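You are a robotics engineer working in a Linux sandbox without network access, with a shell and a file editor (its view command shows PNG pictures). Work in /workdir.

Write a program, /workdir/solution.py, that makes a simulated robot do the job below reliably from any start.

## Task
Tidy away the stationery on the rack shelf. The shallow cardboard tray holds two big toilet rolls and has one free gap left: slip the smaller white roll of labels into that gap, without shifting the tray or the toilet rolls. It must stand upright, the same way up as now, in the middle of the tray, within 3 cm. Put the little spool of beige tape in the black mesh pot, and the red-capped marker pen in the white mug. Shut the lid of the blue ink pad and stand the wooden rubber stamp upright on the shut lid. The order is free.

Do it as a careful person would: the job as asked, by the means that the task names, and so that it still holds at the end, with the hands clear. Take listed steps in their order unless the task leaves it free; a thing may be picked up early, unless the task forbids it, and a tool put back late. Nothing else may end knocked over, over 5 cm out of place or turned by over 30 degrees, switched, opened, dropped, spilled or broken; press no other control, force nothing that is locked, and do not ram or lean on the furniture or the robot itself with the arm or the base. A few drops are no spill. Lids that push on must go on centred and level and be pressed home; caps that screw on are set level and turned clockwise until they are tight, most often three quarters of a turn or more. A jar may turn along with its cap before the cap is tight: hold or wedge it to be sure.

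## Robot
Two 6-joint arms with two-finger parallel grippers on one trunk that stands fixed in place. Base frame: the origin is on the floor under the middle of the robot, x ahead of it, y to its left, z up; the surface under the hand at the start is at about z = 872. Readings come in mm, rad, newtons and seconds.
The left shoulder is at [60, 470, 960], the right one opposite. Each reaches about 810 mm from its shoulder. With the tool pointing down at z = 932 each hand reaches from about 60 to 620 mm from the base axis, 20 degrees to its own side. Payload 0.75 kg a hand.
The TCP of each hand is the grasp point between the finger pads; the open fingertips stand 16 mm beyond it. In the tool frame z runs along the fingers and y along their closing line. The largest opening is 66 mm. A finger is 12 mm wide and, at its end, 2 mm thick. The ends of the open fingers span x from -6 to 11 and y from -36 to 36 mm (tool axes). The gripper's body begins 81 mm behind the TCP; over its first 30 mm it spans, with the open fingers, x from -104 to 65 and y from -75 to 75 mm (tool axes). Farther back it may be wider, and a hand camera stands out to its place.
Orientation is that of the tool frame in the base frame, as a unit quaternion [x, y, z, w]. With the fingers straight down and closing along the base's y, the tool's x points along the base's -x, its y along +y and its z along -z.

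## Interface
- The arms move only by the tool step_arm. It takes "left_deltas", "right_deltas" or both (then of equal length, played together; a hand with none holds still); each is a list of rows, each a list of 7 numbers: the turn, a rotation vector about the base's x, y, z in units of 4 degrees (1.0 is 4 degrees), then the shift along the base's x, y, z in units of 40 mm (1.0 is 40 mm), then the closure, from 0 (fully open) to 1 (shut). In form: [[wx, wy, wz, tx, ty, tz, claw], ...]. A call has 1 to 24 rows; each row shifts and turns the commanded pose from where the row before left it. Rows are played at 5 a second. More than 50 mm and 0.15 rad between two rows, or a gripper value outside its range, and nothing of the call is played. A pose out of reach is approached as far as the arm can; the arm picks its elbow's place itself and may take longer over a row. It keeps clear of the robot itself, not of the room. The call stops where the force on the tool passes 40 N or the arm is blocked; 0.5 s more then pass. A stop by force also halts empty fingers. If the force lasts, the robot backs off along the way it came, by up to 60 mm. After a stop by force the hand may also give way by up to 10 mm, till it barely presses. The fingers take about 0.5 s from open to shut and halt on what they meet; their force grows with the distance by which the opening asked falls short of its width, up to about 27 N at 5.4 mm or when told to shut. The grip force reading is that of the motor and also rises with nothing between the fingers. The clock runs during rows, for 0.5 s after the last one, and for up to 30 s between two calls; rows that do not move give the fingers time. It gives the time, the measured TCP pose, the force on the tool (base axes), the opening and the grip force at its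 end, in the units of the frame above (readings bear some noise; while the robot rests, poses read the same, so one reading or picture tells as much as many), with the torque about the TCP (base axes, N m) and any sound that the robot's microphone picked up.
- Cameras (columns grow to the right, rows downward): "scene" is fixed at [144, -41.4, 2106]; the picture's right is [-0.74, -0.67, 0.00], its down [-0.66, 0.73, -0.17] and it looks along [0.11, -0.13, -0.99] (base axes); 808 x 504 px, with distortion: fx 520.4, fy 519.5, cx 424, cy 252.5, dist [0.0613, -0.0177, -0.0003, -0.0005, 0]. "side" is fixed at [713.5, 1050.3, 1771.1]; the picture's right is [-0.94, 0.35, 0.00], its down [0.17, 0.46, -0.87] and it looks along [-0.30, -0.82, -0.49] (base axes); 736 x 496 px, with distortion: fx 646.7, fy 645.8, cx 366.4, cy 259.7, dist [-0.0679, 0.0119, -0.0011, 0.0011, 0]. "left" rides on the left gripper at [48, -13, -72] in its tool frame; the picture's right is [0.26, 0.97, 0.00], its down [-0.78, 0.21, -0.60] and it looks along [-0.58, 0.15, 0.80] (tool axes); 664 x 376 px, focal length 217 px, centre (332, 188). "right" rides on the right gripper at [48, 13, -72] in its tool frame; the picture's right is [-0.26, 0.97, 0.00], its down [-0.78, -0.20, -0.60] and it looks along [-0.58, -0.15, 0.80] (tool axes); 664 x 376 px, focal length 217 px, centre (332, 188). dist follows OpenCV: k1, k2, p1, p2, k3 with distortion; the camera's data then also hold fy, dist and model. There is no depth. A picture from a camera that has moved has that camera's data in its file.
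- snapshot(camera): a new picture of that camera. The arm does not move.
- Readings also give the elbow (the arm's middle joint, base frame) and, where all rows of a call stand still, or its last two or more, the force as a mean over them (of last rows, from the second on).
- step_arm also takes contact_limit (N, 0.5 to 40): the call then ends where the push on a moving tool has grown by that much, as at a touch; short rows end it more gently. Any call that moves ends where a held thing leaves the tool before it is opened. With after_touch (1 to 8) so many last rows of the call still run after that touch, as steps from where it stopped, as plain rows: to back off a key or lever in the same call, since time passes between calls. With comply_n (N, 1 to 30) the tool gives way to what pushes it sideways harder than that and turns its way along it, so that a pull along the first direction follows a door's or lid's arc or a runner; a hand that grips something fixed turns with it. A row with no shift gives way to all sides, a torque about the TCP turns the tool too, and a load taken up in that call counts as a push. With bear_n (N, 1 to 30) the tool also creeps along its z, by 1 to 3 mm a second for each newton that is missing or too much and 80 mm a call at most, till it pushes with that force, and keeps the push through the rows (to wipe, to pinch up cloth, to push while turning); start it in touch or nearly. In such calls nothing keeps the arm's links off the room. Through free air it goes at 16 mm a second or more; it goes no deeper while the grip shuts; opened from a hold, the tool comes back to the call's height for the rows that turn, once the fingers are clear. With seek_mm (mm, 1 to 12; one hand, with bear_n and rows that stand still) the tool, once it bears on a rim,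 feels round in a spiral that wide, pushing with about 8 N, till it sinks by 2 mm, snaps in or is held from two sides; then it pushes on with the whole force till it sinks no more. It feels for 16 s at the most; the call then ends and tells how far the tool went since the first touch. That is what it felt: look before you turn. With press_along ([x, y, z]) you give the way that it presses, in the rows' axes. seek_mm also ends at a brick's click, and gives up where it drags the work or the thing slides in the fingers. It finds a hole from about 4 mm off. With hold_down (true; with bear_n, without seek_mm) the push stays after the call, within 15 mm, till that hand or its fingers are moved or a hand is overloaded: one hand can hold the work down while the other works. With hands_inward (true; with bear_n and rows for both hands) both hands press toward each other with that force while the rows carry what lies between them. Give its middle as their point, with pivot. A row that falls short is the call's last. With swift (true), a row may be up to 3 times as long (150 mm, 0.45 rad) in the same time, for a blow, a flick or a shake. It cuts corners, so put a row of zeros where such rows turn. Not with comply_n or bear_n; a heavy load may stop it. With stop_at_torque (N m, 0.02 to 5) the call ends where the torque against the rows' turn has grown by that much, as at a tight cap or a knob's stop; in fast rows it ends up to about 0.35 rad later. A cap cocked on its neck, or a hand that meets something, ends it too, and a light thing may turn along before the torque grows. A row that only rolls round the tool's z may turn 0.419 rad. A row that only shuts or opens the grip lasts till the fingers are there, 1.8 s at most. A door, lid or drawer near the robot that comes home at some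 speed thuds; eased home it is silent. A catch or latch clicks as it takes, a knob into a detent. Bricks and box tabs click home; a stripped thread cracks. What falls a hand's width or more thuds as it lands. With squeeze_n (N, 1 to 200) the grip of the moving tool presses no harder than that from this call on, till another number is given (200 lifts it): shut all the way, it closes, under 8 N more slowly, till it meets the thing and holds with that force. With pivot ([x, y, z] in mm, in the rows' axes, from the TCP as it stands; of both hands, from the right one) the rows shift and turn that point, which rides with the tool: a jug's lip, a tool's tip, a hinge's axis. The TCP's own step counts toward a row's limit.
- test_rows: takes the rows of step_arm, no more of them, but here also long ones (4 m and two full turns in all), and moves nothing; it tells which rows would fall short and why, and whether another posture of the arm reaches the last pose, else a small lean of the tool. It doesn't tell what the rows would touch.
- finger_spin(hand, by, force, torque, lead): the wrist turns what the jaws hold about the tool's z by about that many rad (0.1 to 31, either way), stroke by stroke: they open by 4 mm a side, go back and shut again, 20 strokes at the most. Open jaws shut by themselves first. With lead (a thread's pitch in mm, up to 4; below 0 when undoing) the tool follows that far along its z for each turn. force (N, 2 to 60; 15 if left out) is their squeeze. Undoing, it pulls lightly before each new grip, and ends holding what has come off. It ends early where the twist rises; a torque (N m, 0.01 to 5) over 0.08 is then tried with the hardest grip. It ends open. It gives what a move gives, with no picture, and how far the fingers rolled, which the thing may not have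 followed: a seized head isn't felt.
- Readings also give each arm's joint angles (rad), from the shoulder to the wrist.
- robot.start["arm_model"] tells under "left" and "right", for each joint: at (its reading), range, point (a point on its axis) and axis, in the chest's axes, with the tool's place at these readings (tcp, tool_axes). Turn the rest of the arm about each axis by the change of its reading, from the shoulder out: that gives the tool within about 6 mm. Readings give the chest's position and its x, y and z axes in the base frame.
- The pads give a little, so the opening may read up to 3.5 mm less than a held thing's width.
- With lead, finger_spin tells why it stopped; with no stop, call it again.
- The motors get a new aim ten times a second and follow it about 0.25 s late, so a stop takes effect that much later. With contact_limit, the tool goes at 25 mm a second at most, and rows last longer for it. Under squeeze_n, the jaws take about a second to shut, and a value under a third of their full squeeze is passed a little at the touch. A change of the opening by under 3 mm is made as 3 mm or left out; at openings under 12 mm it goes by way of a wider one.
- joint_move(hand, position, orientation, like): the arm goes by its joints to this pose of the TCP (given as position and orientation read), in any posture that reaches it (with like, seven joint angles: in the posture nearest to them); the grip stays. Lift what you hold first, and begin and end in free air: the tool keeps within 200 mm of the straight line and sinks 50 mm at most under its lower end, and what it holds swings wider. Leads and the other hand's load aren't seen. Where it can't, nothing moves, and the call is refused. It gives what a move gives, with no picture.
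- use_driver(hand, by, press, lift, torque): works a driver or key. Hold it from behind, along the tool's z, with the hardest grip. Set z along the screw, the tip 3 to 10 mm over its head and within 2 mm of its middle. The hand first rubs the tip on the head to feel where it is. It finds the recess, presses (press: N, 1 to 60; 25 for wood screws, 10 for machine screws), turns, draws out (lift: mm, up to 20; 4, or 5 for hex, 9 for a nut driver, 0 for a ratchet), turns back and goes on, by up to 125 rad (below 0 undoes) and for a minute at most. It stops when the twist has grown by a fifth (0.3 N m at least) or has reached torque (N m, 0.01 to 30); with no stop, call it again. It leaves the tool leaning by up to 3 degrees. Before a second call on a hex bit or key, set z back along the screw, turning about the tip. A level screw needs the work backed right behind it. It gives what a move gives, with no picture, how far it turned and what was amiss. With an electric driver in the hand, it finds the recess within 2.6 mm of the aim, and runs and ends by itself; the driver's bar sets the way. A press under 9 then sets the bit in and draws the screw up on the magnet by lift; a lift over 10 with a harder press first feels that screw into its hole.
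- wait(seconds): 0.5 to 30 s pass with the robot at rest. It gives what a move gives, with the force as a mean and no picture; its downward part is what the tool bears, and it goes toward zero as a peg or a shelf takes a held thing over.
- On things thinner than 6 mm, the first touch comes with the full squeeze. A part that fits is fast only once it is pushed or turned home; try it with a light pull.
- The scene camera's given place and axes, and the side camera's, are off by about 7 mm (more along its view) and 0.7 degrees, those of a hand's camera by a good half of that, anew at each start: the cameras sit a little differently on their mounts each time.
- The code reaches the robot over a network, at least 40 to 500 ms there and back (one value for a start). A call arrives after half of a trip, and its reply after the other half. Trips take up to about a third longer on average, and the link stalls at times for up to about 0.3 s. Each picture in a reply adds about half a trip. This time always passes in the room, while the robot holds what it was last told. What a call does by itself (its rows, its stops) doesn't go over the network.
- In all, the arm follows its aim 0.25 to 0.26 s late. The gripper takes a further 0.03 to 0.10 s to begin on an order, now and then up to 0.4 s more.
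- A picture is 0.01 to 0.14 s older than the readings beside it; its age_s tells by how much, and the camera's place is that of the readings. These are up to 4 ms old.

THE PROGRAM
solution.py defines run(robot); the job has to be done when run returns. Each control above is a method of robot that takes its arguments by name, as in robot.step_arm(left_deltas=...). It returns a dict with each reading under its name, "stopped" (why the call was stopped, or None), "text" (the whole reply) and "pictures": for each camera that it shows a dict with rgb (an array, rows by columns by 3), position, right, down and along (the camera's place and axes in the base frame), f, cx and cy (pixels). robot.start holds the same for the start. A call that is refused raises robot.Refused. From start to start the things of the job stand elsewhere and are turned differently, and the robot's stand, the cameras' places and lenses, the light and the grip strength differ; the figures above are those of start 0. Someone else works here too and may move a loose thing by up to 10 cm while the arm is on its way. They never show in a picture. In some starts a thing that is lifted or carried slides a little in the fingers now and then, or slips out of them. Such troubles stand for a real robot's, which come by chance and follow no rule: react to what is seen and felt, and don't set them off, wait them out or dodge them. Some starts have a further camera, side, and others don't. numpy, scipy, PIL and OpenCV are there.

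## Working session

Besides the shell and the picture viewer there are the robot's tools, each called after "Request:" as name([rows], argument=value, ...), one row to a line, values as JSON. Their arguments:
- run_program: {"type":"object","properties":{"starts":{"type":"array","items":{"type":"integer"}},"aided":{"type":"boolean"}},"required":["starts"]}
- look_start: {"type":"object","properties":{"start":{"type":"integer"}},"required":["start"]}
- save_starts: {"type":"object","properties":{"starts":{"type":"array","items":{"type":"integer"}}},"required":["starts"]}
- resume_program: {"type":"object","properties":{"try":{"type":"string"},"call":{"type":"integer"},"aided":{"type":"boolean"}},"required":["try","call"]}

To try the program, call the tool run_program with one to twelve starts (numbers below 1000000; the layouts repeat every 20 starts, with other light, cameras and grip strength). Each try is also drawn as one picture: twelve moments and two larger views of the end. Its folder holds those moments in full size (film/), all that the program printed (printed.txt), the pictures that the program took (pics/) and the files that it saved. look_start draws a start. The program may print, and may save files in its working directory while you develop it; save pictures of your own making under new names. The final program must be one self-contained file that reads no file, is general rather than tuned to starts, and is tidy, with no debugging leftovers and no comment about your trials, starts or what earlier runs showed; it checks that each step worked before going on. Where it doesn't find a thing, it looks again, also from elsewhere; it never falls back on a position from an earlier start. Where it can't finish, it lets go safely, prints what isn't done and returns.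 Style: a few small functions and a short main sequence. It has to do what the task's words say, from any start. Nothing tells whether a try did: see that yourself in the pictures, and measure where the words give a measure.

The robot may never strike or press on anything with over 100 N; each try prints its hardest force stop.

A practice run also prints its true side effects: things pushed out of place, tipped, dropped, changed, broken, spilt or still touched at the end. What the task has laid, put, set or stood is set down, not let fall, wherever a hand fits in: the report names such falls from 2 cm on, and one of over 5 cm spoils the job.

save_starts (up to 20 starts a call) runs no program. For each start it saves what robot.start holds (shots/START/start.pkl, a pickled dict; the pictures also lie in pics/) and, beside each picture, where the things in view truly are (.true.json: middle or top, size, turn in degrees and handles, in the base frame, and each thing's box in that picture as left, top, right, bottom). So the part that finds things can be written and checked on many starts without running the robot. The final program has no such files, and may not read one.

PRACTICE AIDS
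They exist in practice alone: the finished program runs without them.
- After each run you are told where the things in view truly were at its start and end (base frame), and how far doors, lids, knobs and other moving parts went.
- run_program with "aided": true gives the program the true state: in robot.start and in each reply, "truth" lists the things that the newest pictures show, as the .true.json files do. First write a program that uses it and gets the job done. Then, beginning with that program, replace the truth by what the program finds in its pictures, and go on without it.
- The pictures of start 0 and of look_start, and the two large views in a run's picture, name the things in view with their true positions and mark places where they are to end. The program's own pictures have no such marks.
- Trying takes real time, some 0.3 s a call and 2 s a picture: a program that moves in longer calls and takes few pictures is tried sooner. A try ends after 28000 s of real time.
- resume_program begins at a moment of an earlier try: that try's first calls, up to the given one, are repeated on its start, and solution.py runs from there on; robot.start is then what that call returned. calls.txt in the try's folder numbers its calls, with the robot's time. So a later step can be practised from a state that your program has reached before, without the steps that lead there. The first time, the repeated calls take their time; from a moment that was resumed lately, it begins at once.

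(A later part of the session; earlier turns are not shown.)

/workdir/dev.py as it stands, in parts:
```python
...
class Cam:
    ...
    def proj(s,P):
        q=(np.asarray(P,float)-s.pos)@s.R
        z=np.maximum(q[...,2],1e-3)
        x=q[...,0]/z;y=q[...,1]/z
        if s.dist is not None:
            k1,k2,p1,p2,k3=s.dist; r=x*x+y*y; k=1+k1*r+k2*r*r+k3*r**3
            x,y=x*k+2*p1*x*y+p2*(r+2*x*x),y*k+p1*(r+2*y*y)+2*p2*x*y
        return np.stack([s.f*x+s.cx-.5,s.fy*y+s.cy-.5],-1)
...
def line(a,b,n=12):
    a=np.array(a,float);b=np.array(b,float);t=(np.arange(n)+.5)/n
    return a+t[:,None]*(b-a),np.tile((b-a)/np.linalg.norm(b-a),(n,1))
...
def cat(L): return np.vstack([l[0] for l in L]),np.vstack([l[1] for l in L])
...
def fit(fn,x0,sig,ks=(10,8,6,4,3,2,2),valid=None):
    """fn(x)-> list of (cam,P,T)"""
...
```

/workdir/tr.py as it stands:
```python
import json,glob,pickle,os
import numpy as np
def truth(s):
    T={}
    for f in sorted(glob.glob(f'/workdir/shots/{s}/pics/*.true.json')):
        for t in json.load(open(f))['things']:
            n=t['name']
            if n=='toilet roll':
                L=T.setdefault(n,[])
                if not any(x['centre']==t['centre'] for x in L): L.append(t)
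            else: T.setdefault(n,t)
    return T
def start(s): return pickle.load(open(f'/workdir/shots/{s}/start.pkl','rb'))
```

Request:
run_program(starts=[1,3,5,7,9,11,12,13,15,16], aided=true)

```text
start 1: the program ran to its end; ended at 18 s after 17 calls; force stops 0; side effects: none; picture: runs/005_start1/film.png
truly, at the start (base frame, mm): label roll middle [266.0, -322.0, 898.0], turned -175.0 degrees; delivery tray top [470.0, -282.0, 876.0], turned -90.0 degrees; tape roll on its spool middle [341.0, -112.0, 893.0], turned 55.0 degrees; pen pot middle [537.0, -21.0, 921.0], turned -53.0 degrees; marker pen middle [387.0, -517.0, 881.0], turned -22.0 degrees; mug middle [569.0, -531.0, 919.0], turned -52.0 degrees; ink pad lid middle [346.0, 79.0, 916.0], turned to 100.2 degrees (shut 0.0, open 180.0); rubber stamp middle [426.0, -100.0, 911.0], turned 9.0 degrees; ink pad middle [367.0, 123.0, 879.0], turned 154.0 degrees; toilet roll middle [470.0, -192.0, 925.0], turned -90.0 degrees; toilet roll middle [470.0, -372.0, 925.0], turned -90.0 degrees; cardboard tray middle [470.0, -282.0, 887.0], turned -90.0 degrees; family pad pack middle [619.0, 253.0, 924.0], turned -93.0 degrees
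truly, at the end (base frame, mm): label roll middle [266.0, -322.0, 898.0], turned -175.0 degrees; delivery tray top [470.0, -282.0, 876.0], turned -90.0 degrees; tape roll on its spool middle [341.0, -112.0, 893.0], turned 55.0 degrees; pen pot middle [537.0, -21.0, 921.0], turned -53.0 degrees; marker pen middle [387.0, -517.0, 881.0], turned -22.0 degrees; mug middle [569.0, -531.0, 919.0], turned -52.0 degrees; ink pad lid middle [346.0, 79.0, 916.0], turned to 100.2 degrees (shut 0.0, open 180.0); rubber stamp middle [426.0, -100.0, 911.0], turned 9.0 degrees; ink pad middle [367.0, 123.0, 879.0], turned 154.0 degrees; family pad pack middle [619.0, 253.0, 924.0], turned -93.0 degrees; night pad pack middle [675.0, 55.0, 912.0], turned -87.0 degrees; toilet roll middle [470.0, -372.0, 925.0], turned -90.0 degrees; toilet roll middle [470.0, -192.0, 925.0], turned -90.0 degrees; family pad pack middle [701.0, 254.0, 924.0], turned -91.0 degrees; night pad pack middle [741.0, 48.0, 912.0], turned -89.0 degrees; cardboard tray middle [470.0, -282.0, 887.0], turned -90.0 degrees
truly, parts that move: ink pad lid turns from 0 (shut) to 180 (open) degrees: 100.2 at the start, 100.2 to 100.2 on the way, 100.2 at the end; bench scale tare button slides from 0 (shut) to 2 (open) mm: -0 at the start, -0 to -0 on the way, -0 at the end; scanner power switch turns from -10 (shut) to 10 (open) degrees: -10 at the start, -10 to -10 on the way, -10 at the end

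start 3: the program ran to its end; ended at 20 s after 17 calls; force stops 0; side effects: none; picture: runs/005_start3/film.png
truly, at the start (base frame, mm): label roll middle [284.0, -342.0, 898.0], turned 8.0 degrees; delivery tray top [470.0, -306.0, 876.0], turned -90.0 degrees; tape roll on its spool middle [270.0, -183.0, 893.0], turned -169.0 degrees; pen pot middle [546.0, -46.0, 921.0], turned 151.0 degrees; marker pen middle [293.0, -632.0, 881.0], turned 53.0 degrees; mug middle [556.0, -637.0, 919.0], turned -67.0 degrees; ink pad lid middle [423.0, 112.0, 916.0], turned to 100.2 degrees (shut 0.0, open 180.0); rubber stamp middle [271.0, -89.0, 911.0], turned -6.0 degrees; ink pad middle [376.0, 124.0, 879.0], turned -105.0 degrees; toilet roll middle [470.0, -396.0, 925.0], turned -90.0 degrees; toilet roll middle [470.0, -216.0, 925.0], turned -90.0 degrees; cardboard tray middle [470.0, -306.0, 887.0], turned -90.0 degrees; day pad pack middle [660.0, -307.0, 914.0], turned -87.0 degrees
truly, at the end (base frame, mm): label roll middle [284.0, -342.0, 898.0], turned 8.0 degrees; delivery tray top [470.0, -306.0, 876.0], turned -90.0 degrees; tape roll on its spool middle [270.0, -183.0, 893.0], turned -169.0 degrees; pen pot middle [546.0, -46.0, 921.0], turned 151.0 degrees; marker pen middle [293.0, -632.0, 881.0], turned 53.0 degrees; mug middle [556.0, -637.0, 919.0], turned -67.0 degrees; ink pad lid middle [423.0, 112.0, 916.0], turned to 100.2 degrees (shut 0.0, open 180.0); rubber stamp middle [271.0, -89.0, 911.0], turned -6.0 degrees; ink pad middle [376.0, 124.0, 879.0], turned -105.0 degrees; family pad pack middle [619.0, 229.0, 924.0], turned -93.0 degrees; night pad pack middle [675.0, 32.0, 912.0], turned -87.0 degrees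; toilet roll middle [470.0, -396.0, 925.0], turned -90.0 degrees; family pad pack middle [701.0, 230.0, 924.0], turned -92.0 degrees; cardboard tray middle [470.0, -306.0, 887.0], turned -90.0 degrees; toilet roll middle [470.0, -216.0, 925.0], turned -90.0 degrees; night pad pack middle [741.0, 23.0, 912.0], turned -89.0 degrees
truly, parts that move: ink pad lid turns from 0 (shut) to 180 (open) degrees: 100.2 at the start, 100.2 to 100.2 on the way, 100.2 at the end; bench scale tare button slides from 0 (shut) to 2 (open) mm: -0 at the start, -0 to -0 on the way, -0 at the end; scanner power switch turns from -10 (shut) to 10 (open) degrees: -10 at the start, -10 to -10 on the way, -10 at the end

start 5: the program ran to its end; ended at 21 s after 17 calls; force stops 0; side effects: none; picture: runs/005_start5/film.png
truly, at the start (base frame, mm): label roll middle [320.0, -336.0, 898.0], turned -107.0 degrees; delivery tray top [470.0, -289.0, 876.0], turned -90.0 degrees; tape roll on its spool middle [326.0, -239.0, 893.0], turned -180.0 degrees; pen pot middle [562.0, -16.0, 921.0], turned 169.0 degrees; marker pen middle [338.0, -511.0, 881.0], turned -5.0 degrees; mug middle [534.0, -562.0, 919.0], turned -22.0 degrees; ink pad lid middle [383.0, 26.0, 916.0], turned to 100.2 degrees (shut 0.0, open 180.0); rubber stamp middle [285.0, -150.0, 911.0], turned -88.0 degrees; ink pad middle [364.0, 71.0, 879.0], turned -158.0 degrees; toilet roll middle [470.0, -199.0, 925.0], turned -90.0 degrees; toilet roll middle [470.0, -379.0, 925.0], turned -90.0 degrees; cardboard tray middle [470.0, -289.0, 887.0], turned -90.0 degrees; day pad pack middle [660.0, -290.0, 914.0], turned -87.0 degrees; long pad pack middle [659.0, -146.0, 913.0], turned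 -92.0 degrees
truly, at the end (base frame, mm): label roll middle [320.0, -336.0, 898.0], turned -107.0 degrees; delivery tray top [470.0, -289.0, 876.0], turned -90.0 degrees; tape roll on its spool middle [326.0, -239.0, 893.0], turned -180.0 degrees; pen pot middle [562.0, -16.0, 921.0], turned 169.0 degrees; marker pen middle [338.0, -511.0, 881.0], turned -5.0 degrees; mug middle [534.0, -562.0, 919.0], turned -22.0 degrees; ink pad lid middle [383.0, 26.0, 916.0], turned to 100.2 degrees (shut 0.0, open 180.0); rubber stamp middle [285.0, -150.0, 911.0], turned -88.0 degrees; ink pad middle [364.0, 71.0, 879.0], turned -158.0 degrees; family pad pack middle [619.0, 246.0, 924.0], turned -93.0 degrees; night pad pack middle [675.0, 49.0, 912.0], turned -87.0 degrees; toilet roll middle [470.0, -379.0, 925.0], turned -90.0 degrees; family pad pack middle [701.0, 247.0, 924.0], turned -92.0 degrees; toilet roll middle [470.0, -199.0, 925.0], turned -90.0 degrees; night pad pack middle [741.0, 40.0, 912.0], turned -89.0 degrees; cardboard tray middle [470.0, -289.0, 887.0], turned -90.0 degrees
truly, parts that move: ink pad lid turns from 0 (shut) to 180 (open) degrees: 100.2 at the start, 100.2 to 100.2 on the way, 100.2 at the end; bench scale tare button slides from 0 (shut) to 2 (open) mm: -0 at the start, -0 to -0 on the way, -0 at the end

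start 7: the program ran to its end; ended at 24 s after 17 calls; force stops 0; side effects: none; picture: runs/005_start7/film.png
truly, at the start (base frame, mm): label roll middle [273.0, -349.0, 898.0], turned 161.0 degrees; delivery tray top [470.0, -320.0, 876.0], turned -90.0 degrees; tape roll on its spool middle [265.0, -257.0, 893.0], turned 32.0 degrees; pen pot middle [541.0, -103.0, 921.0], turned -80.0 degrees; marker pen middle [359.0, -388.0, 881.0], turned -94.0 degrees; mug middle [452.0, -538.0, 919.0], turned -176.0 degrees; ink pad lid middle [490.0, 91.0, 916.0], turned to 100.2 degrees (shut 0.0, open 180.0); rubber stamp middle [397.0, -76.0, 911.0], turned 50.0 degrees; ink pad middle [460.0, 52.0, 879.0], turned -37.0 degrees; toilet roll middle [470.0, -230.0, 925.0], turned -90.0 degrees; toilet roll middle [470.0, -410.0, 925.0], turned -90.0 degrees; cardboard tray middle [470.0, -320.0, 887.0], turned -90.0 degrees; day pad pack middle [660.0, -321.0, 914.0], turned -87.0 degrees
truly, at the end (base frame, mm): label roll middle [273.0, -349.0, 898.0], turned 161.0 degrees; delivery tray top [470.0, -320.0, 876.0], turned -90.0 degrees; tape roll on its spool middle [265.0, -257.0, 893.0], turned 32.0 degrees; pen pot middle [541.0, -103.0, 921.0], turned -80.0 degrees; marker pen middle [359.0, -388.0, 881.0], turned -94.0 degrees; mug middle [452.0, -538.0, 919.0], turned -176.0 degrees; ink pad lid middle [490.0, 91.0, 916.0], turned to 100.2 degrees (shut 0.0, open 180.0); rubber stamp middle [397.0, -76.0, 911.0], turned 50.0 degrees; ink pad middle [460.0, 52.0, 879.0], turned -37.0 degrees; family pad pack middle [619.0, 215.0, 924.0], turned -93.0 degrees; night pad pack middle [675.0, 18.0, 912.0], turned -87.0 degrees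; toilet roll middle [470.0, -410.0, 925.0], turned -90.0 degrees; family pad pack middle [701.0, 216.0, 924.0], turned -92.0 degrees; toilet roll middle [470.0, -230.0, 925.0], turned -90.0 degrees; cardboard tray middle [470.0, -320.0, 887.0], turned -90.0 degrees; night pad pack middle [741.0, 9.0, 912.0], turned -89.0 degrees
truly, parts that move: ink pad lid turns from 0 (shut) to 180 (open) degrees: 100.2 at the start, 100.2 to 100.2 on the way, 100.2 at the end; bench scale tare button slides from 0 (shut) to 2 (open) mm: -0 at the start, -0 to -0 on the way, -0 at the end; scanner power switch turns from -10 (shut) to 10 (open) degrees: -10 at the start, -10 to -10 on the way, -10 at the end

start 9: the program ran to its end; ended at 25 s after 17 calls; force stops 0; side effects: none; picture: runs/005_start9/film.png
truly, at the start (base frame, mm): label roll middle [351.0, -288.0, 898.0], turned 152.0 degrees; delivery tray top [488.0, -250.0, 876.0], turned -90.0 degrees; tape roll on its spool middle [292.0, -182.0, 893.0], turned -174.0 degrees; pen pot middle [536.0, -17.0, 921.0], turned -125.0 degrees; marker pen middle [312.0, -447.0, 881.0], turned -171.0 degrees; mug middle [476.0, -497.0, 919.0], turned 29.0 degrees; ink pad lid middle [379.0, -1.0, 916.0], turned to 100.2 degrees (shut 0.0, open 180.0); rubber stamp middle [244.0, 1.0, 911.0], turned -93.0 degrees; ink pad middle [355.0, 42.0, 879.0], turned -151.0 degrees; toilet roll middle [488.0, -160.0, 925.0], turned -90.0 degrees; toilet roll middle [488.0, -340.0, 925.0], turned -90.0 degrees; cardboard tray middle [488.0, -250.0, 887.0], turned -90.0 degrees; family pad pack middle [637.0, 285.0, 924.0], turned -93.0 degrees
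truly, at the end (base frame, mm): label roll middle [351.0, -288.0, 898.0], turned 152.0 degrees; delivery tray top [488.0, -250.0, 876.0], turned -90.0 degrees; tape roll on its spool middle [292.0, -182.0, 893.0], turned -174.0 degrees; pen pot middle [536.0, -17.0, 921.0], turned -125.0 degrees; marker pen middle [312.0, -447.0, 881.0], turned -171.0 degrees; mug middle [476.0, -497.0, 919.0], turned 29.0 degrees; ink pad lid middle [379.0, -1.0, 916.0], turned to 100.2 degrees (shut 0.0, open 180.0); rubber stamp middle [244.0, 1.0, 911.0], turned -93.0 degrees; ink pad middle [355.0, 42.0, 879.0], turned -151.0 degrees; family pad pack middle [637.0, 285.0, 924.0], turned -93.0 degrees; night pad pack middle [693.0, 88.0, 912.0], turned -87.0 degrees; toilet roll middle [488.0, -160.0, 925.0], turned -90.0 degrees; toilet roll middle [488.0, -340.0, 925.0], turned -90.0 degrees; family pad pack middle [719.0, 286.0, 924.0], turned -91.0 degrees; long pad pack middle [677.0, -106.0, 913.0], turned -92.0 degrees; night pad pack middle [759.0, 80.0, 912.0], turned -89.0 degrees
truly, parts that move: ink pad lid turns from 0 (shut) to 180 (open) degrees: 100.2 at the start, 100.2 to 100.2 on the way, 100.2 at the end; bench scale tare button slides from 0 (shut) to 2 (open) mm: -0 at the start, -0 to -0 on the way, -0 at the end; scanner power switch turns from -10 (shut) to 10 (open) degrees: -10 at the start, -10 to -10 on the way, -10 at the end

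start 11: the program ran to its end; ended at 21 s after 17 calls; force stops 0; side effects: none; picture: runs/005_start11/film.png
truly, at the start (base frame, mm): label roll middle [288.0, -326.0, 898.0], turned -5.0 degrees; delivery tray top [470.0, -287.0, 876.0], turned -90.0 degrees; tape roll on its spool middle [279.0, -206.0, 893.0], turned 46.0 degrees; pen pot middle [554.0, -54.0, 921.0], turned -63.0 degrees; marker pen middle [386.0, -529.0, 881.0], turned -160.0 degrees; mug middle [630.0, -514.0, 919.0], turned 95.0 degrees; ink pad lid middle [464.0, 118.0, 916.0], turned to 100.2 degrees (shut 0.0, open 180.0); rubber stamp middle [340.0, -110.0, 911.0], turned -168.0 degrees; ink pad middle [510.0, 137.0, 879.0], turned 112.0 degrees; toilet roll middle [470.0, -197.0, 925.0], turned -90.0 degrees; toilet roll middle [470.0, -377.0, 925.0], turned -90.0 degrees; cardboard tray middle [470.0, -287.0, 887.0], turned -90.0 degrees
truly, at the end (base frame, mm): label roll middle [288.0, -326.0, 898.0], turned -5.0 degrees; delivery tray top [470.0, -287.0, 876.0], turned -90.0 degrees; tape roll on its spool middle [279.0, -206.0, 893.0], turned 46.0 degrees; pen pot middle [554.0, -54.0, 921.0], turned -63.0 degrees; marker pen middle [386.0, -529.0, 881.0], turned -160.0 degrees; mug middle [630.0, -514.0, 919.0], turned 95.0 degrees; ink pad lid middle [464.0, 118.0, 916.0], turned to 100.2 degrees (shut 0.0, open 180.0); rubber stamp middle [340.0, -110.0, 911.0], turned -168.0 degrees; ink pad middle [510.0, 137.0, 879.0], turned 112.0 degrees; family pad pack middle [619.0, 248.0, 924.0], turned -93.0 degrees; night pad pack middle [675.0, 51.0, 912.0], turned -87.0 degrees; toilet roll middle [470.0, -377.0, 925.0], turned -90.0 degrees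; family pad pack middle [701.0, 249.0, 924.0], turned -92.0 degrees; toilet roll middle [470.0, -197.0, 925.0], turned -90.0 degrees; night pad pack middle [741.0, 42.0, 912.0], turned -89.0 degrees; cardboard tray middle [470.0, -287.0, 887.0], turned -90.0 degrees
truly, parts that move: ink pad lid turns from 0 (shut) to 180 (open) degrees: 100.2 at the start, 100.2 to 100.2 on the way, 100.2 at the end; bench scale tare button slides from 0 (shut) to 2 (open) mm: -0 at the start, -0 to -0 on the way, -0 at the end

start 12: the program ran to its end; ended at 19 s after 17 calls; force stops 0; side effects: none; picture: runs/005_start12/film.png
truly, at the start (base frame, mm): label roll middle [308.0, -351.0, 898.0], turned 34.0 degrees; delivery tray top [484.0, -316.0, 876.0], turned -90.0 degrees; tape roll on its spool middle [262.0, -215.0, 893.0], turned -155.0 degrees; pen pot middle [545.0, -57.0, 921.0], turned 105.0 degrees; marker pen middle [362.0, -638.0, 881.0], turned 87.0 degrees; mug middle [558.0, -643.0, 919.0], turned -46.0 degrees; ink pad lid middle [482.0, 62.0, 916.0], turned to 100.2 degrees (shut 0.0, open 180.0); rubber stamp middle [291.0, -40.0, 911.0], turned 164.0 degrees; ink pad middle [478.0, 111.0, 879.0], turned -175.0 degrees; toilet roll middle [483.0, -406.0, 925.0], turned -90.0 degrees; cardboard tray middle [484.0, -316.0, 887.0], turned -90.0 degrees; toilet roll middle [485.0, -226.0, 925.0], turned -90.0 degrees; day pad pack middle [660.0, -301.0, 914.0], turned -87.0 degrees
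truly, at the end (base frame, mm): label roll middle [308.0, -351.0, 898.0], turned 34.0 degrees; delivery tray top [484.0, -316.0, 876.0], turned -90.0 degrees; tape roll on its spool middle [262.0, -215.0, 893.0], turned -155.0 degrees; pen pot middle [545.0, -57.0, 921.0], turned 105.0 degrees; marker pen middle [362.0, -638.0, 881.0], turned 87.0 degrees; mug middle [558.0, -643.0, 919.0], turned -46.0 degrees; ink pad lid middle [482.0, 62.0, 916.0], turned to 100.2 degrees (shut 0.0, open 180.0); rubber stamp middle [291.0, -40.0, 911.0], turned 164.0 degrees; ink pad middle [478.0, 111.0, 879.0], turned -175.0 degrees; family pad pack middle [619.0, 233.0, 924.0], turned -93.0 degrees; night pad pack middle [675.0, 36.0, 912.0], turned -87.0 degrees; toilet roll middle [483.0, -406.0, 925.0], turned -90.0 degrees; family pad pack middle [701.0, 235.0, 924.0], turned -91.0 degrees; night pad pack middle [741.0, 28.0, 912.0], turned -89.0 degrees; toilet roll middle [485.0, -226.0, 925.0], turned -90.0 degrees; cardboard tray middle [484.0, -316.0, 887.0], turned -90.0 degrees
truly, parts that move: ink pad lid turns from 0 (shut) to 180 (open) degrees: 100.2 at the start, 100.2 to 100.2 on the way, 100.2 at the end; bench scale tare button slides from 0 (shut) to 2 (open) mm: -0 at the start, -0 to -0 on the way, -0 at the end

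start 13: the program ran to its end; ended at 20 s after 17 calls; force stops 0; side effects: none; picture: runs/005_start13/film.png
truly, at the start (base frame, mm): label roll middle [363.0, -361.0, 898.0], turned -13.0 degrees; delivery tray top [514.0, -338.0, 876.0], turned -87.0 degrees; tape roll on its spool middle [307.0, -258.0, 893.0], turned 103.0 degrees; pen pot middle [582.0, -12.0, 921.0], turned 164.0 degrees; marker pen middle [301.0, -555.0, 881.0], turned 91.0 degrees; mug middle [502.0, -579.0, 919.0], turned -110.0 degrees; ink pad lid middle [401.0, 58.0, 916.0], turned to 100.2 degrees (shut 0.0, open 180.0); rubber stamp middle [350.0, -86.0, 911.0], turned 140.0 degrees; ink pad middle [439.0, 89.0, 879.0], turned 130.0 degrees; toilet roll middle [510.0, -248.0, 925.0], turned -87.0 degrees; toilet roll middle [518.0, -428.0, 925.0], turned -87.0 degrees; cardboard tray middle [514.0, -338.0, 887.0], turned -87.0 degrees
truly, at the end (base frame, mm): label roll middle [363.0, -361.0, 898.0], turned -13.0 degrees; delivery tray top [514.0, -338.0, 876.0], turned -87.0 degrees; tape roll on its spool middle [307.0, -258.0, 893.0], turned 103.0 degrees; pen pot middle [582.0, -12.0, 921.0], turned 164.0 degrees; marker pen middle [301.0, -555.0, 881.0], turned 91.0 degrees; mug middle [502.0, -579.0, 919.0], turned -110.0 degrees; ink pad lid middle [401.0, 58.0, 916.0], turned to 100.2 degrees (shut 0.0, open 180.0); rubber stamp middle [350.0, -86.0, 911.0], turned 140.0 degrees; ink pad middle [439.0, 89.0, 879.0], turned 130.0 degrees; family pad pack middle [669.0, 207.0, 924.0], turned -93.0 degrees; toilet roll middle [518.0, -428.0, 925.0], turned -87.0 degrees; night pad pack middle [725.0, 10.0, 912.0], turned -87.0 degrees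; family pad pack middle [751.0, 208.0, 924.0], turned -91.0 degrees; toilet roll middle [510.0, -248.0, 925.0], turned -87.0 degrees; cardboard tray middle [514.0, -338.0, 887.0], turned -87.0 degrees; night pad pack middle [791.0, 2.0, 912.0], turned -89.0 degrees
truly, parts that move: ink pad lid turns from 0 (shut) to 180 (open) degrees: 100.2 at the start, 100.2 to 100.2 on the way, 100.2 at the end; bench scale tare button slides from 0 (shut) to 2 (open) mm: -0 at the start, -0 to -0 on the way, -0 at the end

start 15: the program ran to its end; ended at 21 s after 17 calls; force stops 0; side effects: none; picture: runs/005_start15/film.png
truly, at the start (base frame, mm): label roll middle [342.0, -298.0, 898.0], turned 86.0 degrees; delivery tray top [470.0, -278.0, 876.0], turned -90.0 degrees; tape roll on its spool middle [256.0, -177.0, 893.0], turned 90.0 degrees; pen pot middle [539.0, -48.0, 921.0], turned -143.0 degrees; marker pen middle [307.0, -468.0, 881.0], turned 128.0 degrees; mug middle [571.0, -518.0, 919.0], turned -54.0 degrees; ink pad lid middle [379.0, 27.0, 916.0], turned to 100.2 degrees (shut 0.0, open 180.0); rubber stamp middle [342.0, -172.0, 911.0], turned 146.0 degrees; ink pad middle [359.0, 72.0, 879.0], turned -155.0 degrees; toilet roll middle [470.0, -368.0, 925.0], turned -90.0 degrees; toilet roll middle [470.0, -188.0, 925.0], turned -90.0 degrees; cardboard tray middle [470.0, -278.0, 887.0], turned -90.0 degrees
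truly, at the end (base frame, mm): label roll middle [342.0, -298.0, 898.0], turned 86.0 degrees; delivery tray top [470.0, -278.0, 876.0], turned -90.0 degrees; tape roll on its spool middle [256.0, -177.0, 893.0], turned 90.0 degrees; pen pot middle [539.0, -48.0, 921.0], turned -143.0 degrees; marker pen middle [307.0, -468.0, 881.0], turned 128.0 degrees; mug middle [571.0, -518.0, 919.0], turned -54.0 degrees; ink pad lid middle [379.0, 27.0, 916.0], turned to 100.2 degrees (shut 0.0, open 180.0); rubber stamp middle [342.0, -172.0, 911.0], turned 146.0 degrees; ink pad middle [359.0, 72.0, 879.0], turned -155.0 degrees; family pad pack middle [619.0, 257.0, 924.0], turned -93.0 degrees; night pad pack middle [675.0, 60.0, 912.0], turned -87.0 degrees; toilet roll middle [470.0, -368.0, 925.0], turned -90.0 degrees; toilet roll middle [470.0, -188.0, 925.0], turned -90.0 degrees; family pad pack middle [701.0, 258.0, 924.0], turned -92.0 degrees; night pad pack middle [741.0, 51.0, 912.0], turned -89.0 degrees; cardboard tray middle [470.0, -278.0, 887.0], turned -90.0 degrees
truly, parts that move: ink pad lid turns from 0 (shut) to 180 (open) degrees: 100.2 at the start, 100.2 to 100.2 on the way, 100.2 at the end; bench scale tare button slides from 0 (shut) to 2 (open) mm: -0 at the start, -0 to -0 on the way, -0 at the end

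start 16: the program ran to its end; ended at 19 s after 17 calls; force stops 0; side effects: none; picture: runs/005_start16/film.png
truly, at the start (base frame, mm): label roll middle [295.0, -281.0, 898.0], turned 67.0 degrees; delivery tray top [448.0, -250.0, 876.0], turned -90.0 degrees; tape roll on its spool middle [283.0, -173.0, 893.0], turned -163.0 degrees; pen pot middle [528.0, -30.0, 921.0], turned -90.0 degrees; marker pen middle [324.0, -415.0, 881.0], turned 96.0 degrees; mug middle [583.0, -497.0, 919.0], turned 142.0 degrees; ink pad lid middle [478.0, 81.0, 916.0], turned to 100.2 degrees (shut 0.0, open 180.0); rubber stamp middle [288.0, 33.0, 911.0], turned 76.0 degrees; ink pad middle [430.0, 90.0, 879.0], turned -101.0 degrees; toilet roll middle [448.0, -160.0, 925.0], turned -90.0 degrees; toilet roll middle [448.0, -340.0, 925.0], turned -90.0 degrees; cardboard tray middle [448.0, -250.0, 887.0], turned -90.0 degrees; family pad pack middle [597.0, 285.0, 924.0], turned -93.0 degrees; day pad pack middle [638.0, -250.0, 914.0], turned -87.0 degrees
truly, at the end (base frame, mm): label roll middle [295.0, -281.0, 898.0], turned 67.0 degrees; delivery tray top [448.0, -250.0, 876.0], turned -90.0 degrees; tape roll on its spool middle [283.0, -173.0, 893.0], turned -163.0 degrees; pen pot middle [528.0, -30.0, 921.0], turned -90.0 degrees; marker pen middle [324.0, -415.0, 881.0], turned 96.0 degrees; mug middle [583.0, -497.0, 919.0], turned 142.0 degrees; ink pad lid middle [478.0, 81.0, 916.0], turned to 100.2 degrees (shut 0.0, open 180.0); rubber stamp middle [288.0, 33.0, 911.0], turned 76.0 degrees; ink pad middle [430.0, 90.0, 879.0], turned -101.0 degrees; night pad pack middle [653.0, 88.0, 912.0], turned -87.0 degrees;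 family pad pack middle [597.0, 285.0, 924.0], turned -93.0 degrees; toilet roll middle [448.0, -340.0, 925.0], turned -90.0 degrees; toilet roll middle [448.0, -160.0, 925.0], turned -90.0 degrees; night pad pack middle [719.0, 80.0, 912.0], turned -89.0 degrees; long pad pack middle [637.0, -106.0, 913.0], turned -92.0 degrees; family pad pack middle [679.0, 286.0, 924.0], turned -91.0 degrees
truly, parts that move: ink pad lid turns from 0 (shut) to 180 (open) degrees: 100.2 at the start, 100.2 to 100.2 on the way, 100.2 at the end; bench scale tare button slides from 0 (shut) to 2 (open) mm: -0 at the start, -0 to -0 on the way, -0 at the end; scanner power switch turns from -10 (shut) to 10 (open) degrees: -10 at the start, -10 to -10 on the way, -10 at the end
```

```bash
cd /workdir; cat runs/005_*/printed.txt; cat > t6.py <<'E'
from dev import *
st,L=pickle.load(open('runs/005_start7/log.pkl','rb'))
S=[l for l in L if l['kind']=='snap']
ims=[l['pic']['rgb'][:250,:,::-1].copy() for l in S]
cv2.imwrite('my/a.png',np.vstack([np.hstack(ims[i:i+2]) for i in (0,2,4,6)]))
E
python3 t6.py
```

```text
(no output)
```

View /workdir/my/a.png

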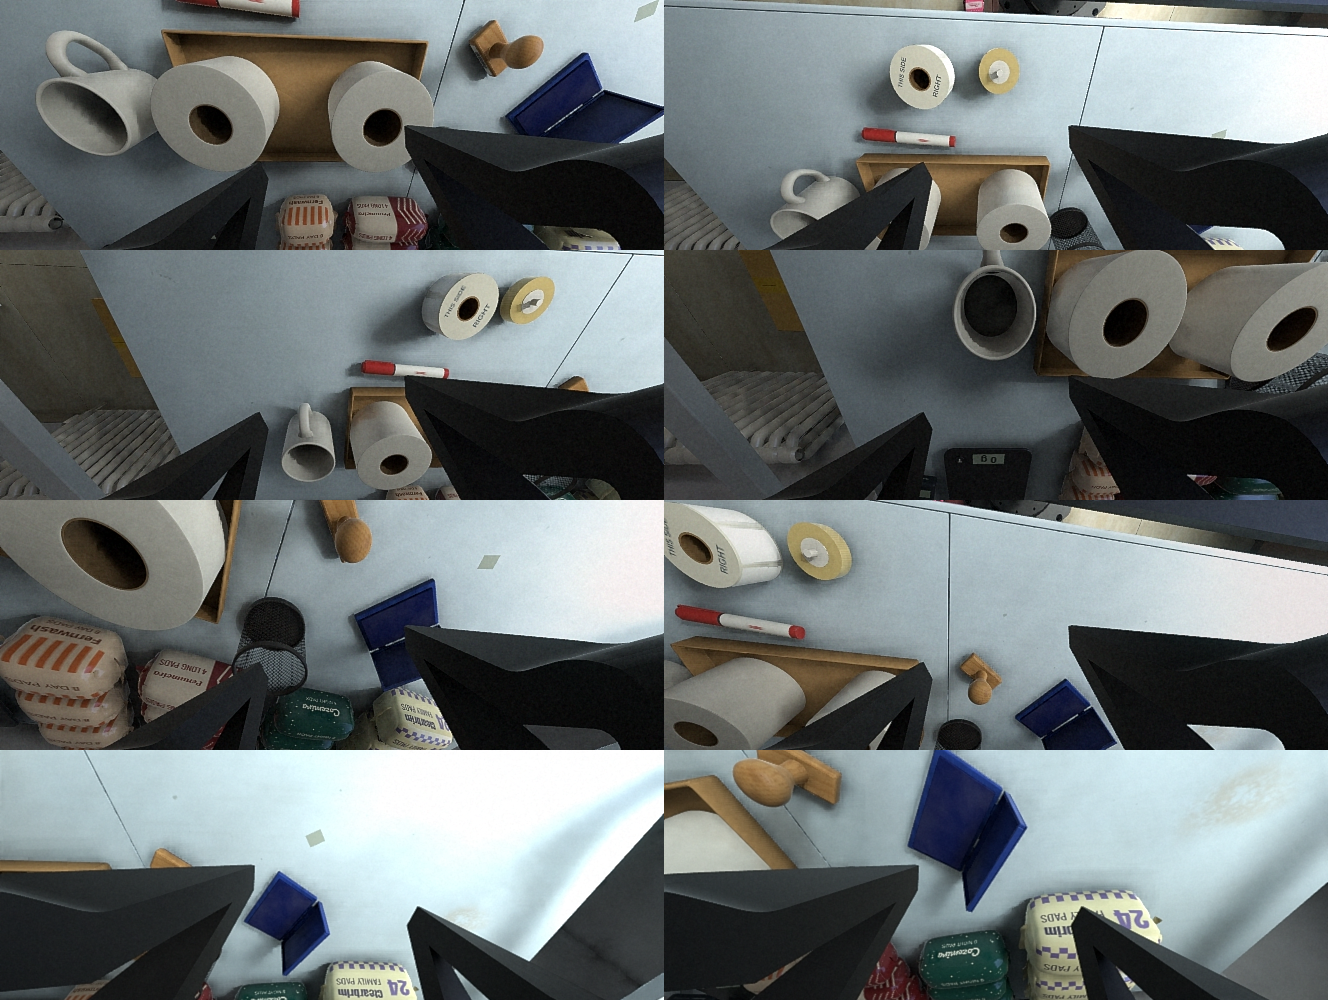

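```bash
cd /workdir; mkdir -p src
cat > src/a_shapes.py <<'E'
"""Tidy the stationery on the rack shelf.

Each thing is a small 3-D model whose outlines are fitted to the hand cameras' pictures. One Kalman
filter holds the places of the things and the errors of the arms, so moves are planned in true
coordinates. Lengths are in mm, poses are 4 x 4 matrices.
"""
from itertools import product

import cv2
import numpy as np
from scipy.spatial import ConvexHull
from scipy.spatial.transform import Rotation

SHELF = 872.0
WORK_AREA = ((200, 690), (-750, 330))
UP = np.array([0.0, 0.0, 1.0])
DEG = np.pi / 180


# ---------------------------------------------------------------- geometry

def spin(vector):
    return cv2.Rodrigues(np.asarray(vector, float))[0]


def frame(position=(0, 0, 0), axes=np.eye(3)):
    pose = np.eye(4)
    pose[:3, :3], pose[:3, 3] = axes, position
    return pose


def placed(pose, points):
    return np.asarray(points, float) @ pose[:3, :3].T + pose[:3, 3]


def shifted(pose, shift):
    return frame(pose[:3, 3] + shift, pose[:3, :3])


def between(start, goal):
    """Shift and rotation vector that lead from one pose to the other."""
    turn = Rotation.from_matrix(goal[:3, :3] @ start[:3, :3].T).as_rotvec()
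    return np.r_[goal[:3, 3] - start[:3, 3], turn]


def moved(pose, twist):
    return frame(pose[:3, 3] + twist[:3], spin(twist[3:]) @ pose[:3, :3])


def unit(vector):
    return vector / (np.linalg.norm(vector, axis=-1, keepdims=True) + 1e-9)


def box(xs, ys, zs):
    return np.array(list(product(xs, ys, zs)), float)


def lathe(*rings, count=40):
    """Corners of a round body given as (radius, height) rings."""
    angles = np.arange(count) * 2 * np.pi / count
    return np.array([(r * np.cos(a), r * np.sin(a), z) for r, z in rings for a in angles])


def disc(radius, top):
    return lathe((radius, top - 0.2), (radius, top))


def rod(radius, start, end):
    """Corners of a round rod that lies on the shelf along x."""
    return lathe((radius, start), (radius, end), count=20)[:, ::-1] + (0, 0, PEN_AXIS)


# ---------------------------------------------------------------- models

def tint(rgb):
    """Log brightness, yellowness and redness; their differences hardly depend on the light."""
    mix = np.float32([[0.13, 0.5, 1.0], [0.13, 0.5, -1.0], [0.13, -1.0, 0.0]])
    return np.log(np.asarray(rgb, np.float32) + 20) @ mix


STEEL, PAPER, SHADE, CREAM = (150, 170, 185), (175, 175, 175), (145, 145, 147), (185, 185, 175)
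CORE, CARD, WOOD, BEIGE = (75, 55, 35), (125, 95, 60), (150, 110, 70), (175, 165, 105)
RED, BLUE, BLACK, MESH, GREY = (155, 35, 35), (20, 35, 100), (32, 33, 36), (85, 95, 103), (115, 115, 113)
PEN_AXIS = 9.0


class Part:
    """A convex piece of a thing. A clear part hides nothing behind it."""

    def __init__(self, corners, colour, clear=False):
        self.corners, self.tint, self.clear = corners, tint(colour), clear
        self.planes = np.unique(ConvexHull(corners).equations.round(4), axis=0)

    def depth(self, eye, rays):
        """How far along each ray the part is met; infinite for a miss."""
        slope = rays @ self.planes[:, :3].T + 1e-9
        reach = -(self.planes[:, :3] @ eye + self.planes[:, 3]) / slope
        near = np.where(slope < 0, reach, 0).max(1)
        return np.where(near < np.where(slope > 0, reach, np.inf).min(1), near, np.inf)


class Thing:
    """A rigid model with its origin on the shelf. `key` is the height of a coloured spot on its axis."""

    def __init__(self, name, parts, key=None, hollow=None):
        self.name, self.parts, self.key, self.hollow = name, parts, key, hollow
        self.axes = np.eye(3)
        self.slot = self.holder = None
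        self.known = False

    def corners(self):
        return np.vstack([part.corners for part in self.parts])

    def distance(self, points):
        """Distance of points, given in the thing's frame, from its material."""
        gaps = np.min([(points @ p.planes[:, :3].T + p.planes[:, 3]).max(1) for p in self.parts], 0)
        if self.hollow:
            radius, floor = self.hollow
            gaps = np.maximum(gaps, np.minimum(radius - np.hypot(*points[:, :2].T), points[:, 2] - floor))
        return gaps


def toilet_roll():
    return Thing('toilet roll', [Part(lathe((56, 4), (56, 101)), SHADE), Part(disc(55.5, 102), PAPER),
                                 Part(disc(20.4, 102.2), CORE)])


def label_roll():
    return Thing('label roll', [Part(lathe((33, 0), (33, 51.8)), PAPER), Part(disc(33, 52), CREAM),
                                Part(disc(12.3, 52.2), CORE)], hollow=(11.5, 0))


def tape_spool():
    return Thing('tape spool', [Part(lathe((25, 11.5), (25, 30.2)), BEIGE), Part(disc(12.7, 30.4), PAPER),
                                Part(lathe((3.9, 0), (3.9, 42), count=12), PAPER)])


def pen_pot():
    return Thing('mesh pot', [Part(lathe((38, 0), (38, 7)), BLACK),
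                              Part(lathe((38, 7), (39.5, 92)), MESH, clear=True),
                              Part(lathe((40, 92), (40, 98)), BLACK, clear=True),
                              Part(disc(37.5, 98.2), MESH, clear=True)], hollow=(37.5, 5))


def mug():
    return Thing('mug', [Part(lathe((36, 2), (39, 94)), PAPER), Part(disc(35, 95), GREY)], hollow=(35, 10))


def marker_pen():
    """The origin is under the middle of the cap, and x points to the tail."""
    return Thing('marker pen', [Part(rod(9, -24, 24), RED), Part(rod(8.3, 24, 104), PAPER),
                                Part(rod(7.5, 104, 111), RED)], key=PEN_AXIS)


def rubber_stamp():
    knob = lathe((7, 38), (13, 51), (15.3, 57), (16, 62), (15, 67.5), (12, 72.5), (7, 76.5), (2, 78), count=20)
    return Thing('stamp', [Part(box((-31, 31), (-16, 16), (2, 19)), WOOD), Part(knob, WOOD),
                           Part(lathe((8, 19), (7, 38), count=12), WOOD)], key=62)


def ink_pad_parts(angle):
    """The hinge runs along x; the shut lid points from it along -y."""
    hinge = frame((0, 36, 9), spin((-angle * DEG, 0, 0)))
    return [Part(box((-55, 55), (-36, 36), (0, 9)), BLUE),
            Part(placed(hinge, box((-55, 55), (-72, 0), (0, 6))), BLUE)]


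def cardboard_tray():
    walls = [box(xs, ys, (0, 30)) for xs, ys in (((-150, 150), (-80, -77)), ((-150, 150), (77, 80)),
                                                 ((-150, -147), (-80, 80)), ((147, 150), (-80, 80)))]
    return Thing('tray', [Part(c, CARD) for c in walls + [box((-150, 150), (-80, 80), (0, 4))]])


def finger_corners(opening, side):
    """The pointed front and the thick root of one finger, in the tool frame."""
    def section(z, xs, ys):
        return box(xs, [side * (opening / 2 + y) for y in ys], [z])
    tip, knee = section(16, (-1, 10), (0, 2)), section(-27, (-20, 21), (3.5, 21))
    root = [section(-42, (-27, 29), (4.5, 25)), section(-60, (-20, 24), (5.5, 27))]
    return np.vstack([tip, knee]), np.vstack([knee] + root)
E
cat > t8.py <<'E'
# fit the finger-front model on many pictures
from dev import *
from tr import *
cams=[];W=[];G=[]
def add(pic,h,w,g):
    c=Cam(pic); sg=1 if h=='right' else -1
    c.R=Rot.from_matrix(np.array([[-.256*sg,-.7756,-.577],[.9667,-.2053*sg,-.1528*sg],[0,-.597,.8023]])).as_matrix(); c.pos=np.array([48.2,12.7*sg,-72.7]); cams.append(c);W.append(w);G.append(g)
g=0
for s in (1,3,5,7,9,11,12,13,15,16):
    st,L=pickle.load(open(f'runs/005_start{s}/log.pkl','rb')); S=[l for l in L if l['kind']=='snap']
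    add(S[5]['pic'],'right',65.9,g); add(S[6]['pic'],'left',65.9,g+1); g+=2
L=pickle.load(open('runs/002_start0/log.pkl','rb'))
add(L[5]['pictures']['right'],'right',65.9,g);add(L[3]['pictures']['right'],'right',33,g);add(L[2]['pictures']['right'],'right',0,g);g+=1
def corners(d,w,sd):
    x0,x1,yi,yo,X0,X1,Yi,Yo=d
    return np.array([(x,sd*(w/2+y),16) for x in (x0,x1) for y in (yi,yo)]+[(x,sd*(w/2+y),-27) for x in (X0,X1) for y in (Yi,Yo)])
def contour(c,d,w):
    L=[]
    for sd in (-1,1):
        C=corners(d,w,sd); L.append(line(C[3],C[3]+.6*(C[7]-C[3]),14))
        if w>10: L+=[line(C[0],C[0]+.5*(C[4]-C[0]),8),line(C[0],C[2],5),line(C[2],C[3],2)]
    return cat(L)
d0=np.array([-1,10,0,2,-20,21,3.5,21.])
M=np.zeros((g,3))
for c,w,k in zip(cams,W,G):
    if w<60: continue
    im=np.log(cv2.GaussianBlur(c.rgb.astype(np.float32).mean(2),(0,0),1)+20); best=(-9,0)
    P,T=contour(c,d0,w); u=c.proj(P); t=c.proj(P+T*.5)-u; t/=np.linalg.norm(t,axis=1,keepdims=True); n=np.stack([t[:,1],-t[:,0]],1)
    for m in np.stack(np.meshgrid(*[np.arange(-10,10.1,1)]*3),-1).reshape(-1,3):
        u=c.proj(P-m); a=(u+n*2).round().astype(int);b=(u-n*2).round().astype(int)
        sc=np.minimum(abs(im[a[:,1],a[:,0]]-im[b[:,1],b[:,0]]),.8).mean()
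        if sc>best[0]: best=(sc,m)
    M[k]=best[1]
def fn(x):
    out=[]
    for c,w,k in zip(cams,W,G):
        cc=c.moved(np.r_[x[8+3*k:11+3*k],0,0,0]); out.append((cc,*contour(cc,x[:8],w)))
    return out
x=np.r_[d0,M.ravel()]
for i in range(2):
    x,q,n,sd=fit(fn,x,[2,2,.3,1,5,5,2,5]+[3]*(3*g),ks=(5,3,2,2))
print(x[:8],q,n,sd[:8]); M=x[8:].reshape(-1,3); print(M.T, M.mean(0),M.std(0))
E
time python3 t8.py
```

```text
[  0.47  10.22  -0.45   1.15 -14.88  18.93   3.74  19.7 ] 0.9014195583596214 1268 [0.62 0.6  0.13 0.22 0.95 0.64 0.37 0.81]
[[ 4.62  5.22 -2.24 -0.84 -0.03 -1.61  1.43 -5.75  6.14 -7.86  1.4   3.06  3.68 -0.41  1.86  1.7  -0.59  3.31  0.87  3.92 -0.75]
 [ 2.21 -0.16 -0.79 -2.06 -3.59  1.33 -0.56  0.45  4.19  4.95 -0.39 -0.04 -2.03  0.48 -0.15  4.33 -2.62 -1.72 -8.07  1.43  1.24]
 [-5.94  3.52  2.98  2.91  4.9  -2.18  2.05 10.11 -4.11  7.14 -0.61  2.06  0.24  3.91 -3.24  2.06  5.35  0.37 -4.08 -0.31  3.06]] [ 0.82 -0.07  1.44] [3.36 2.83 3.87]
real	0m27.120s
user	0m24.096s
sys	0m0.719s
```

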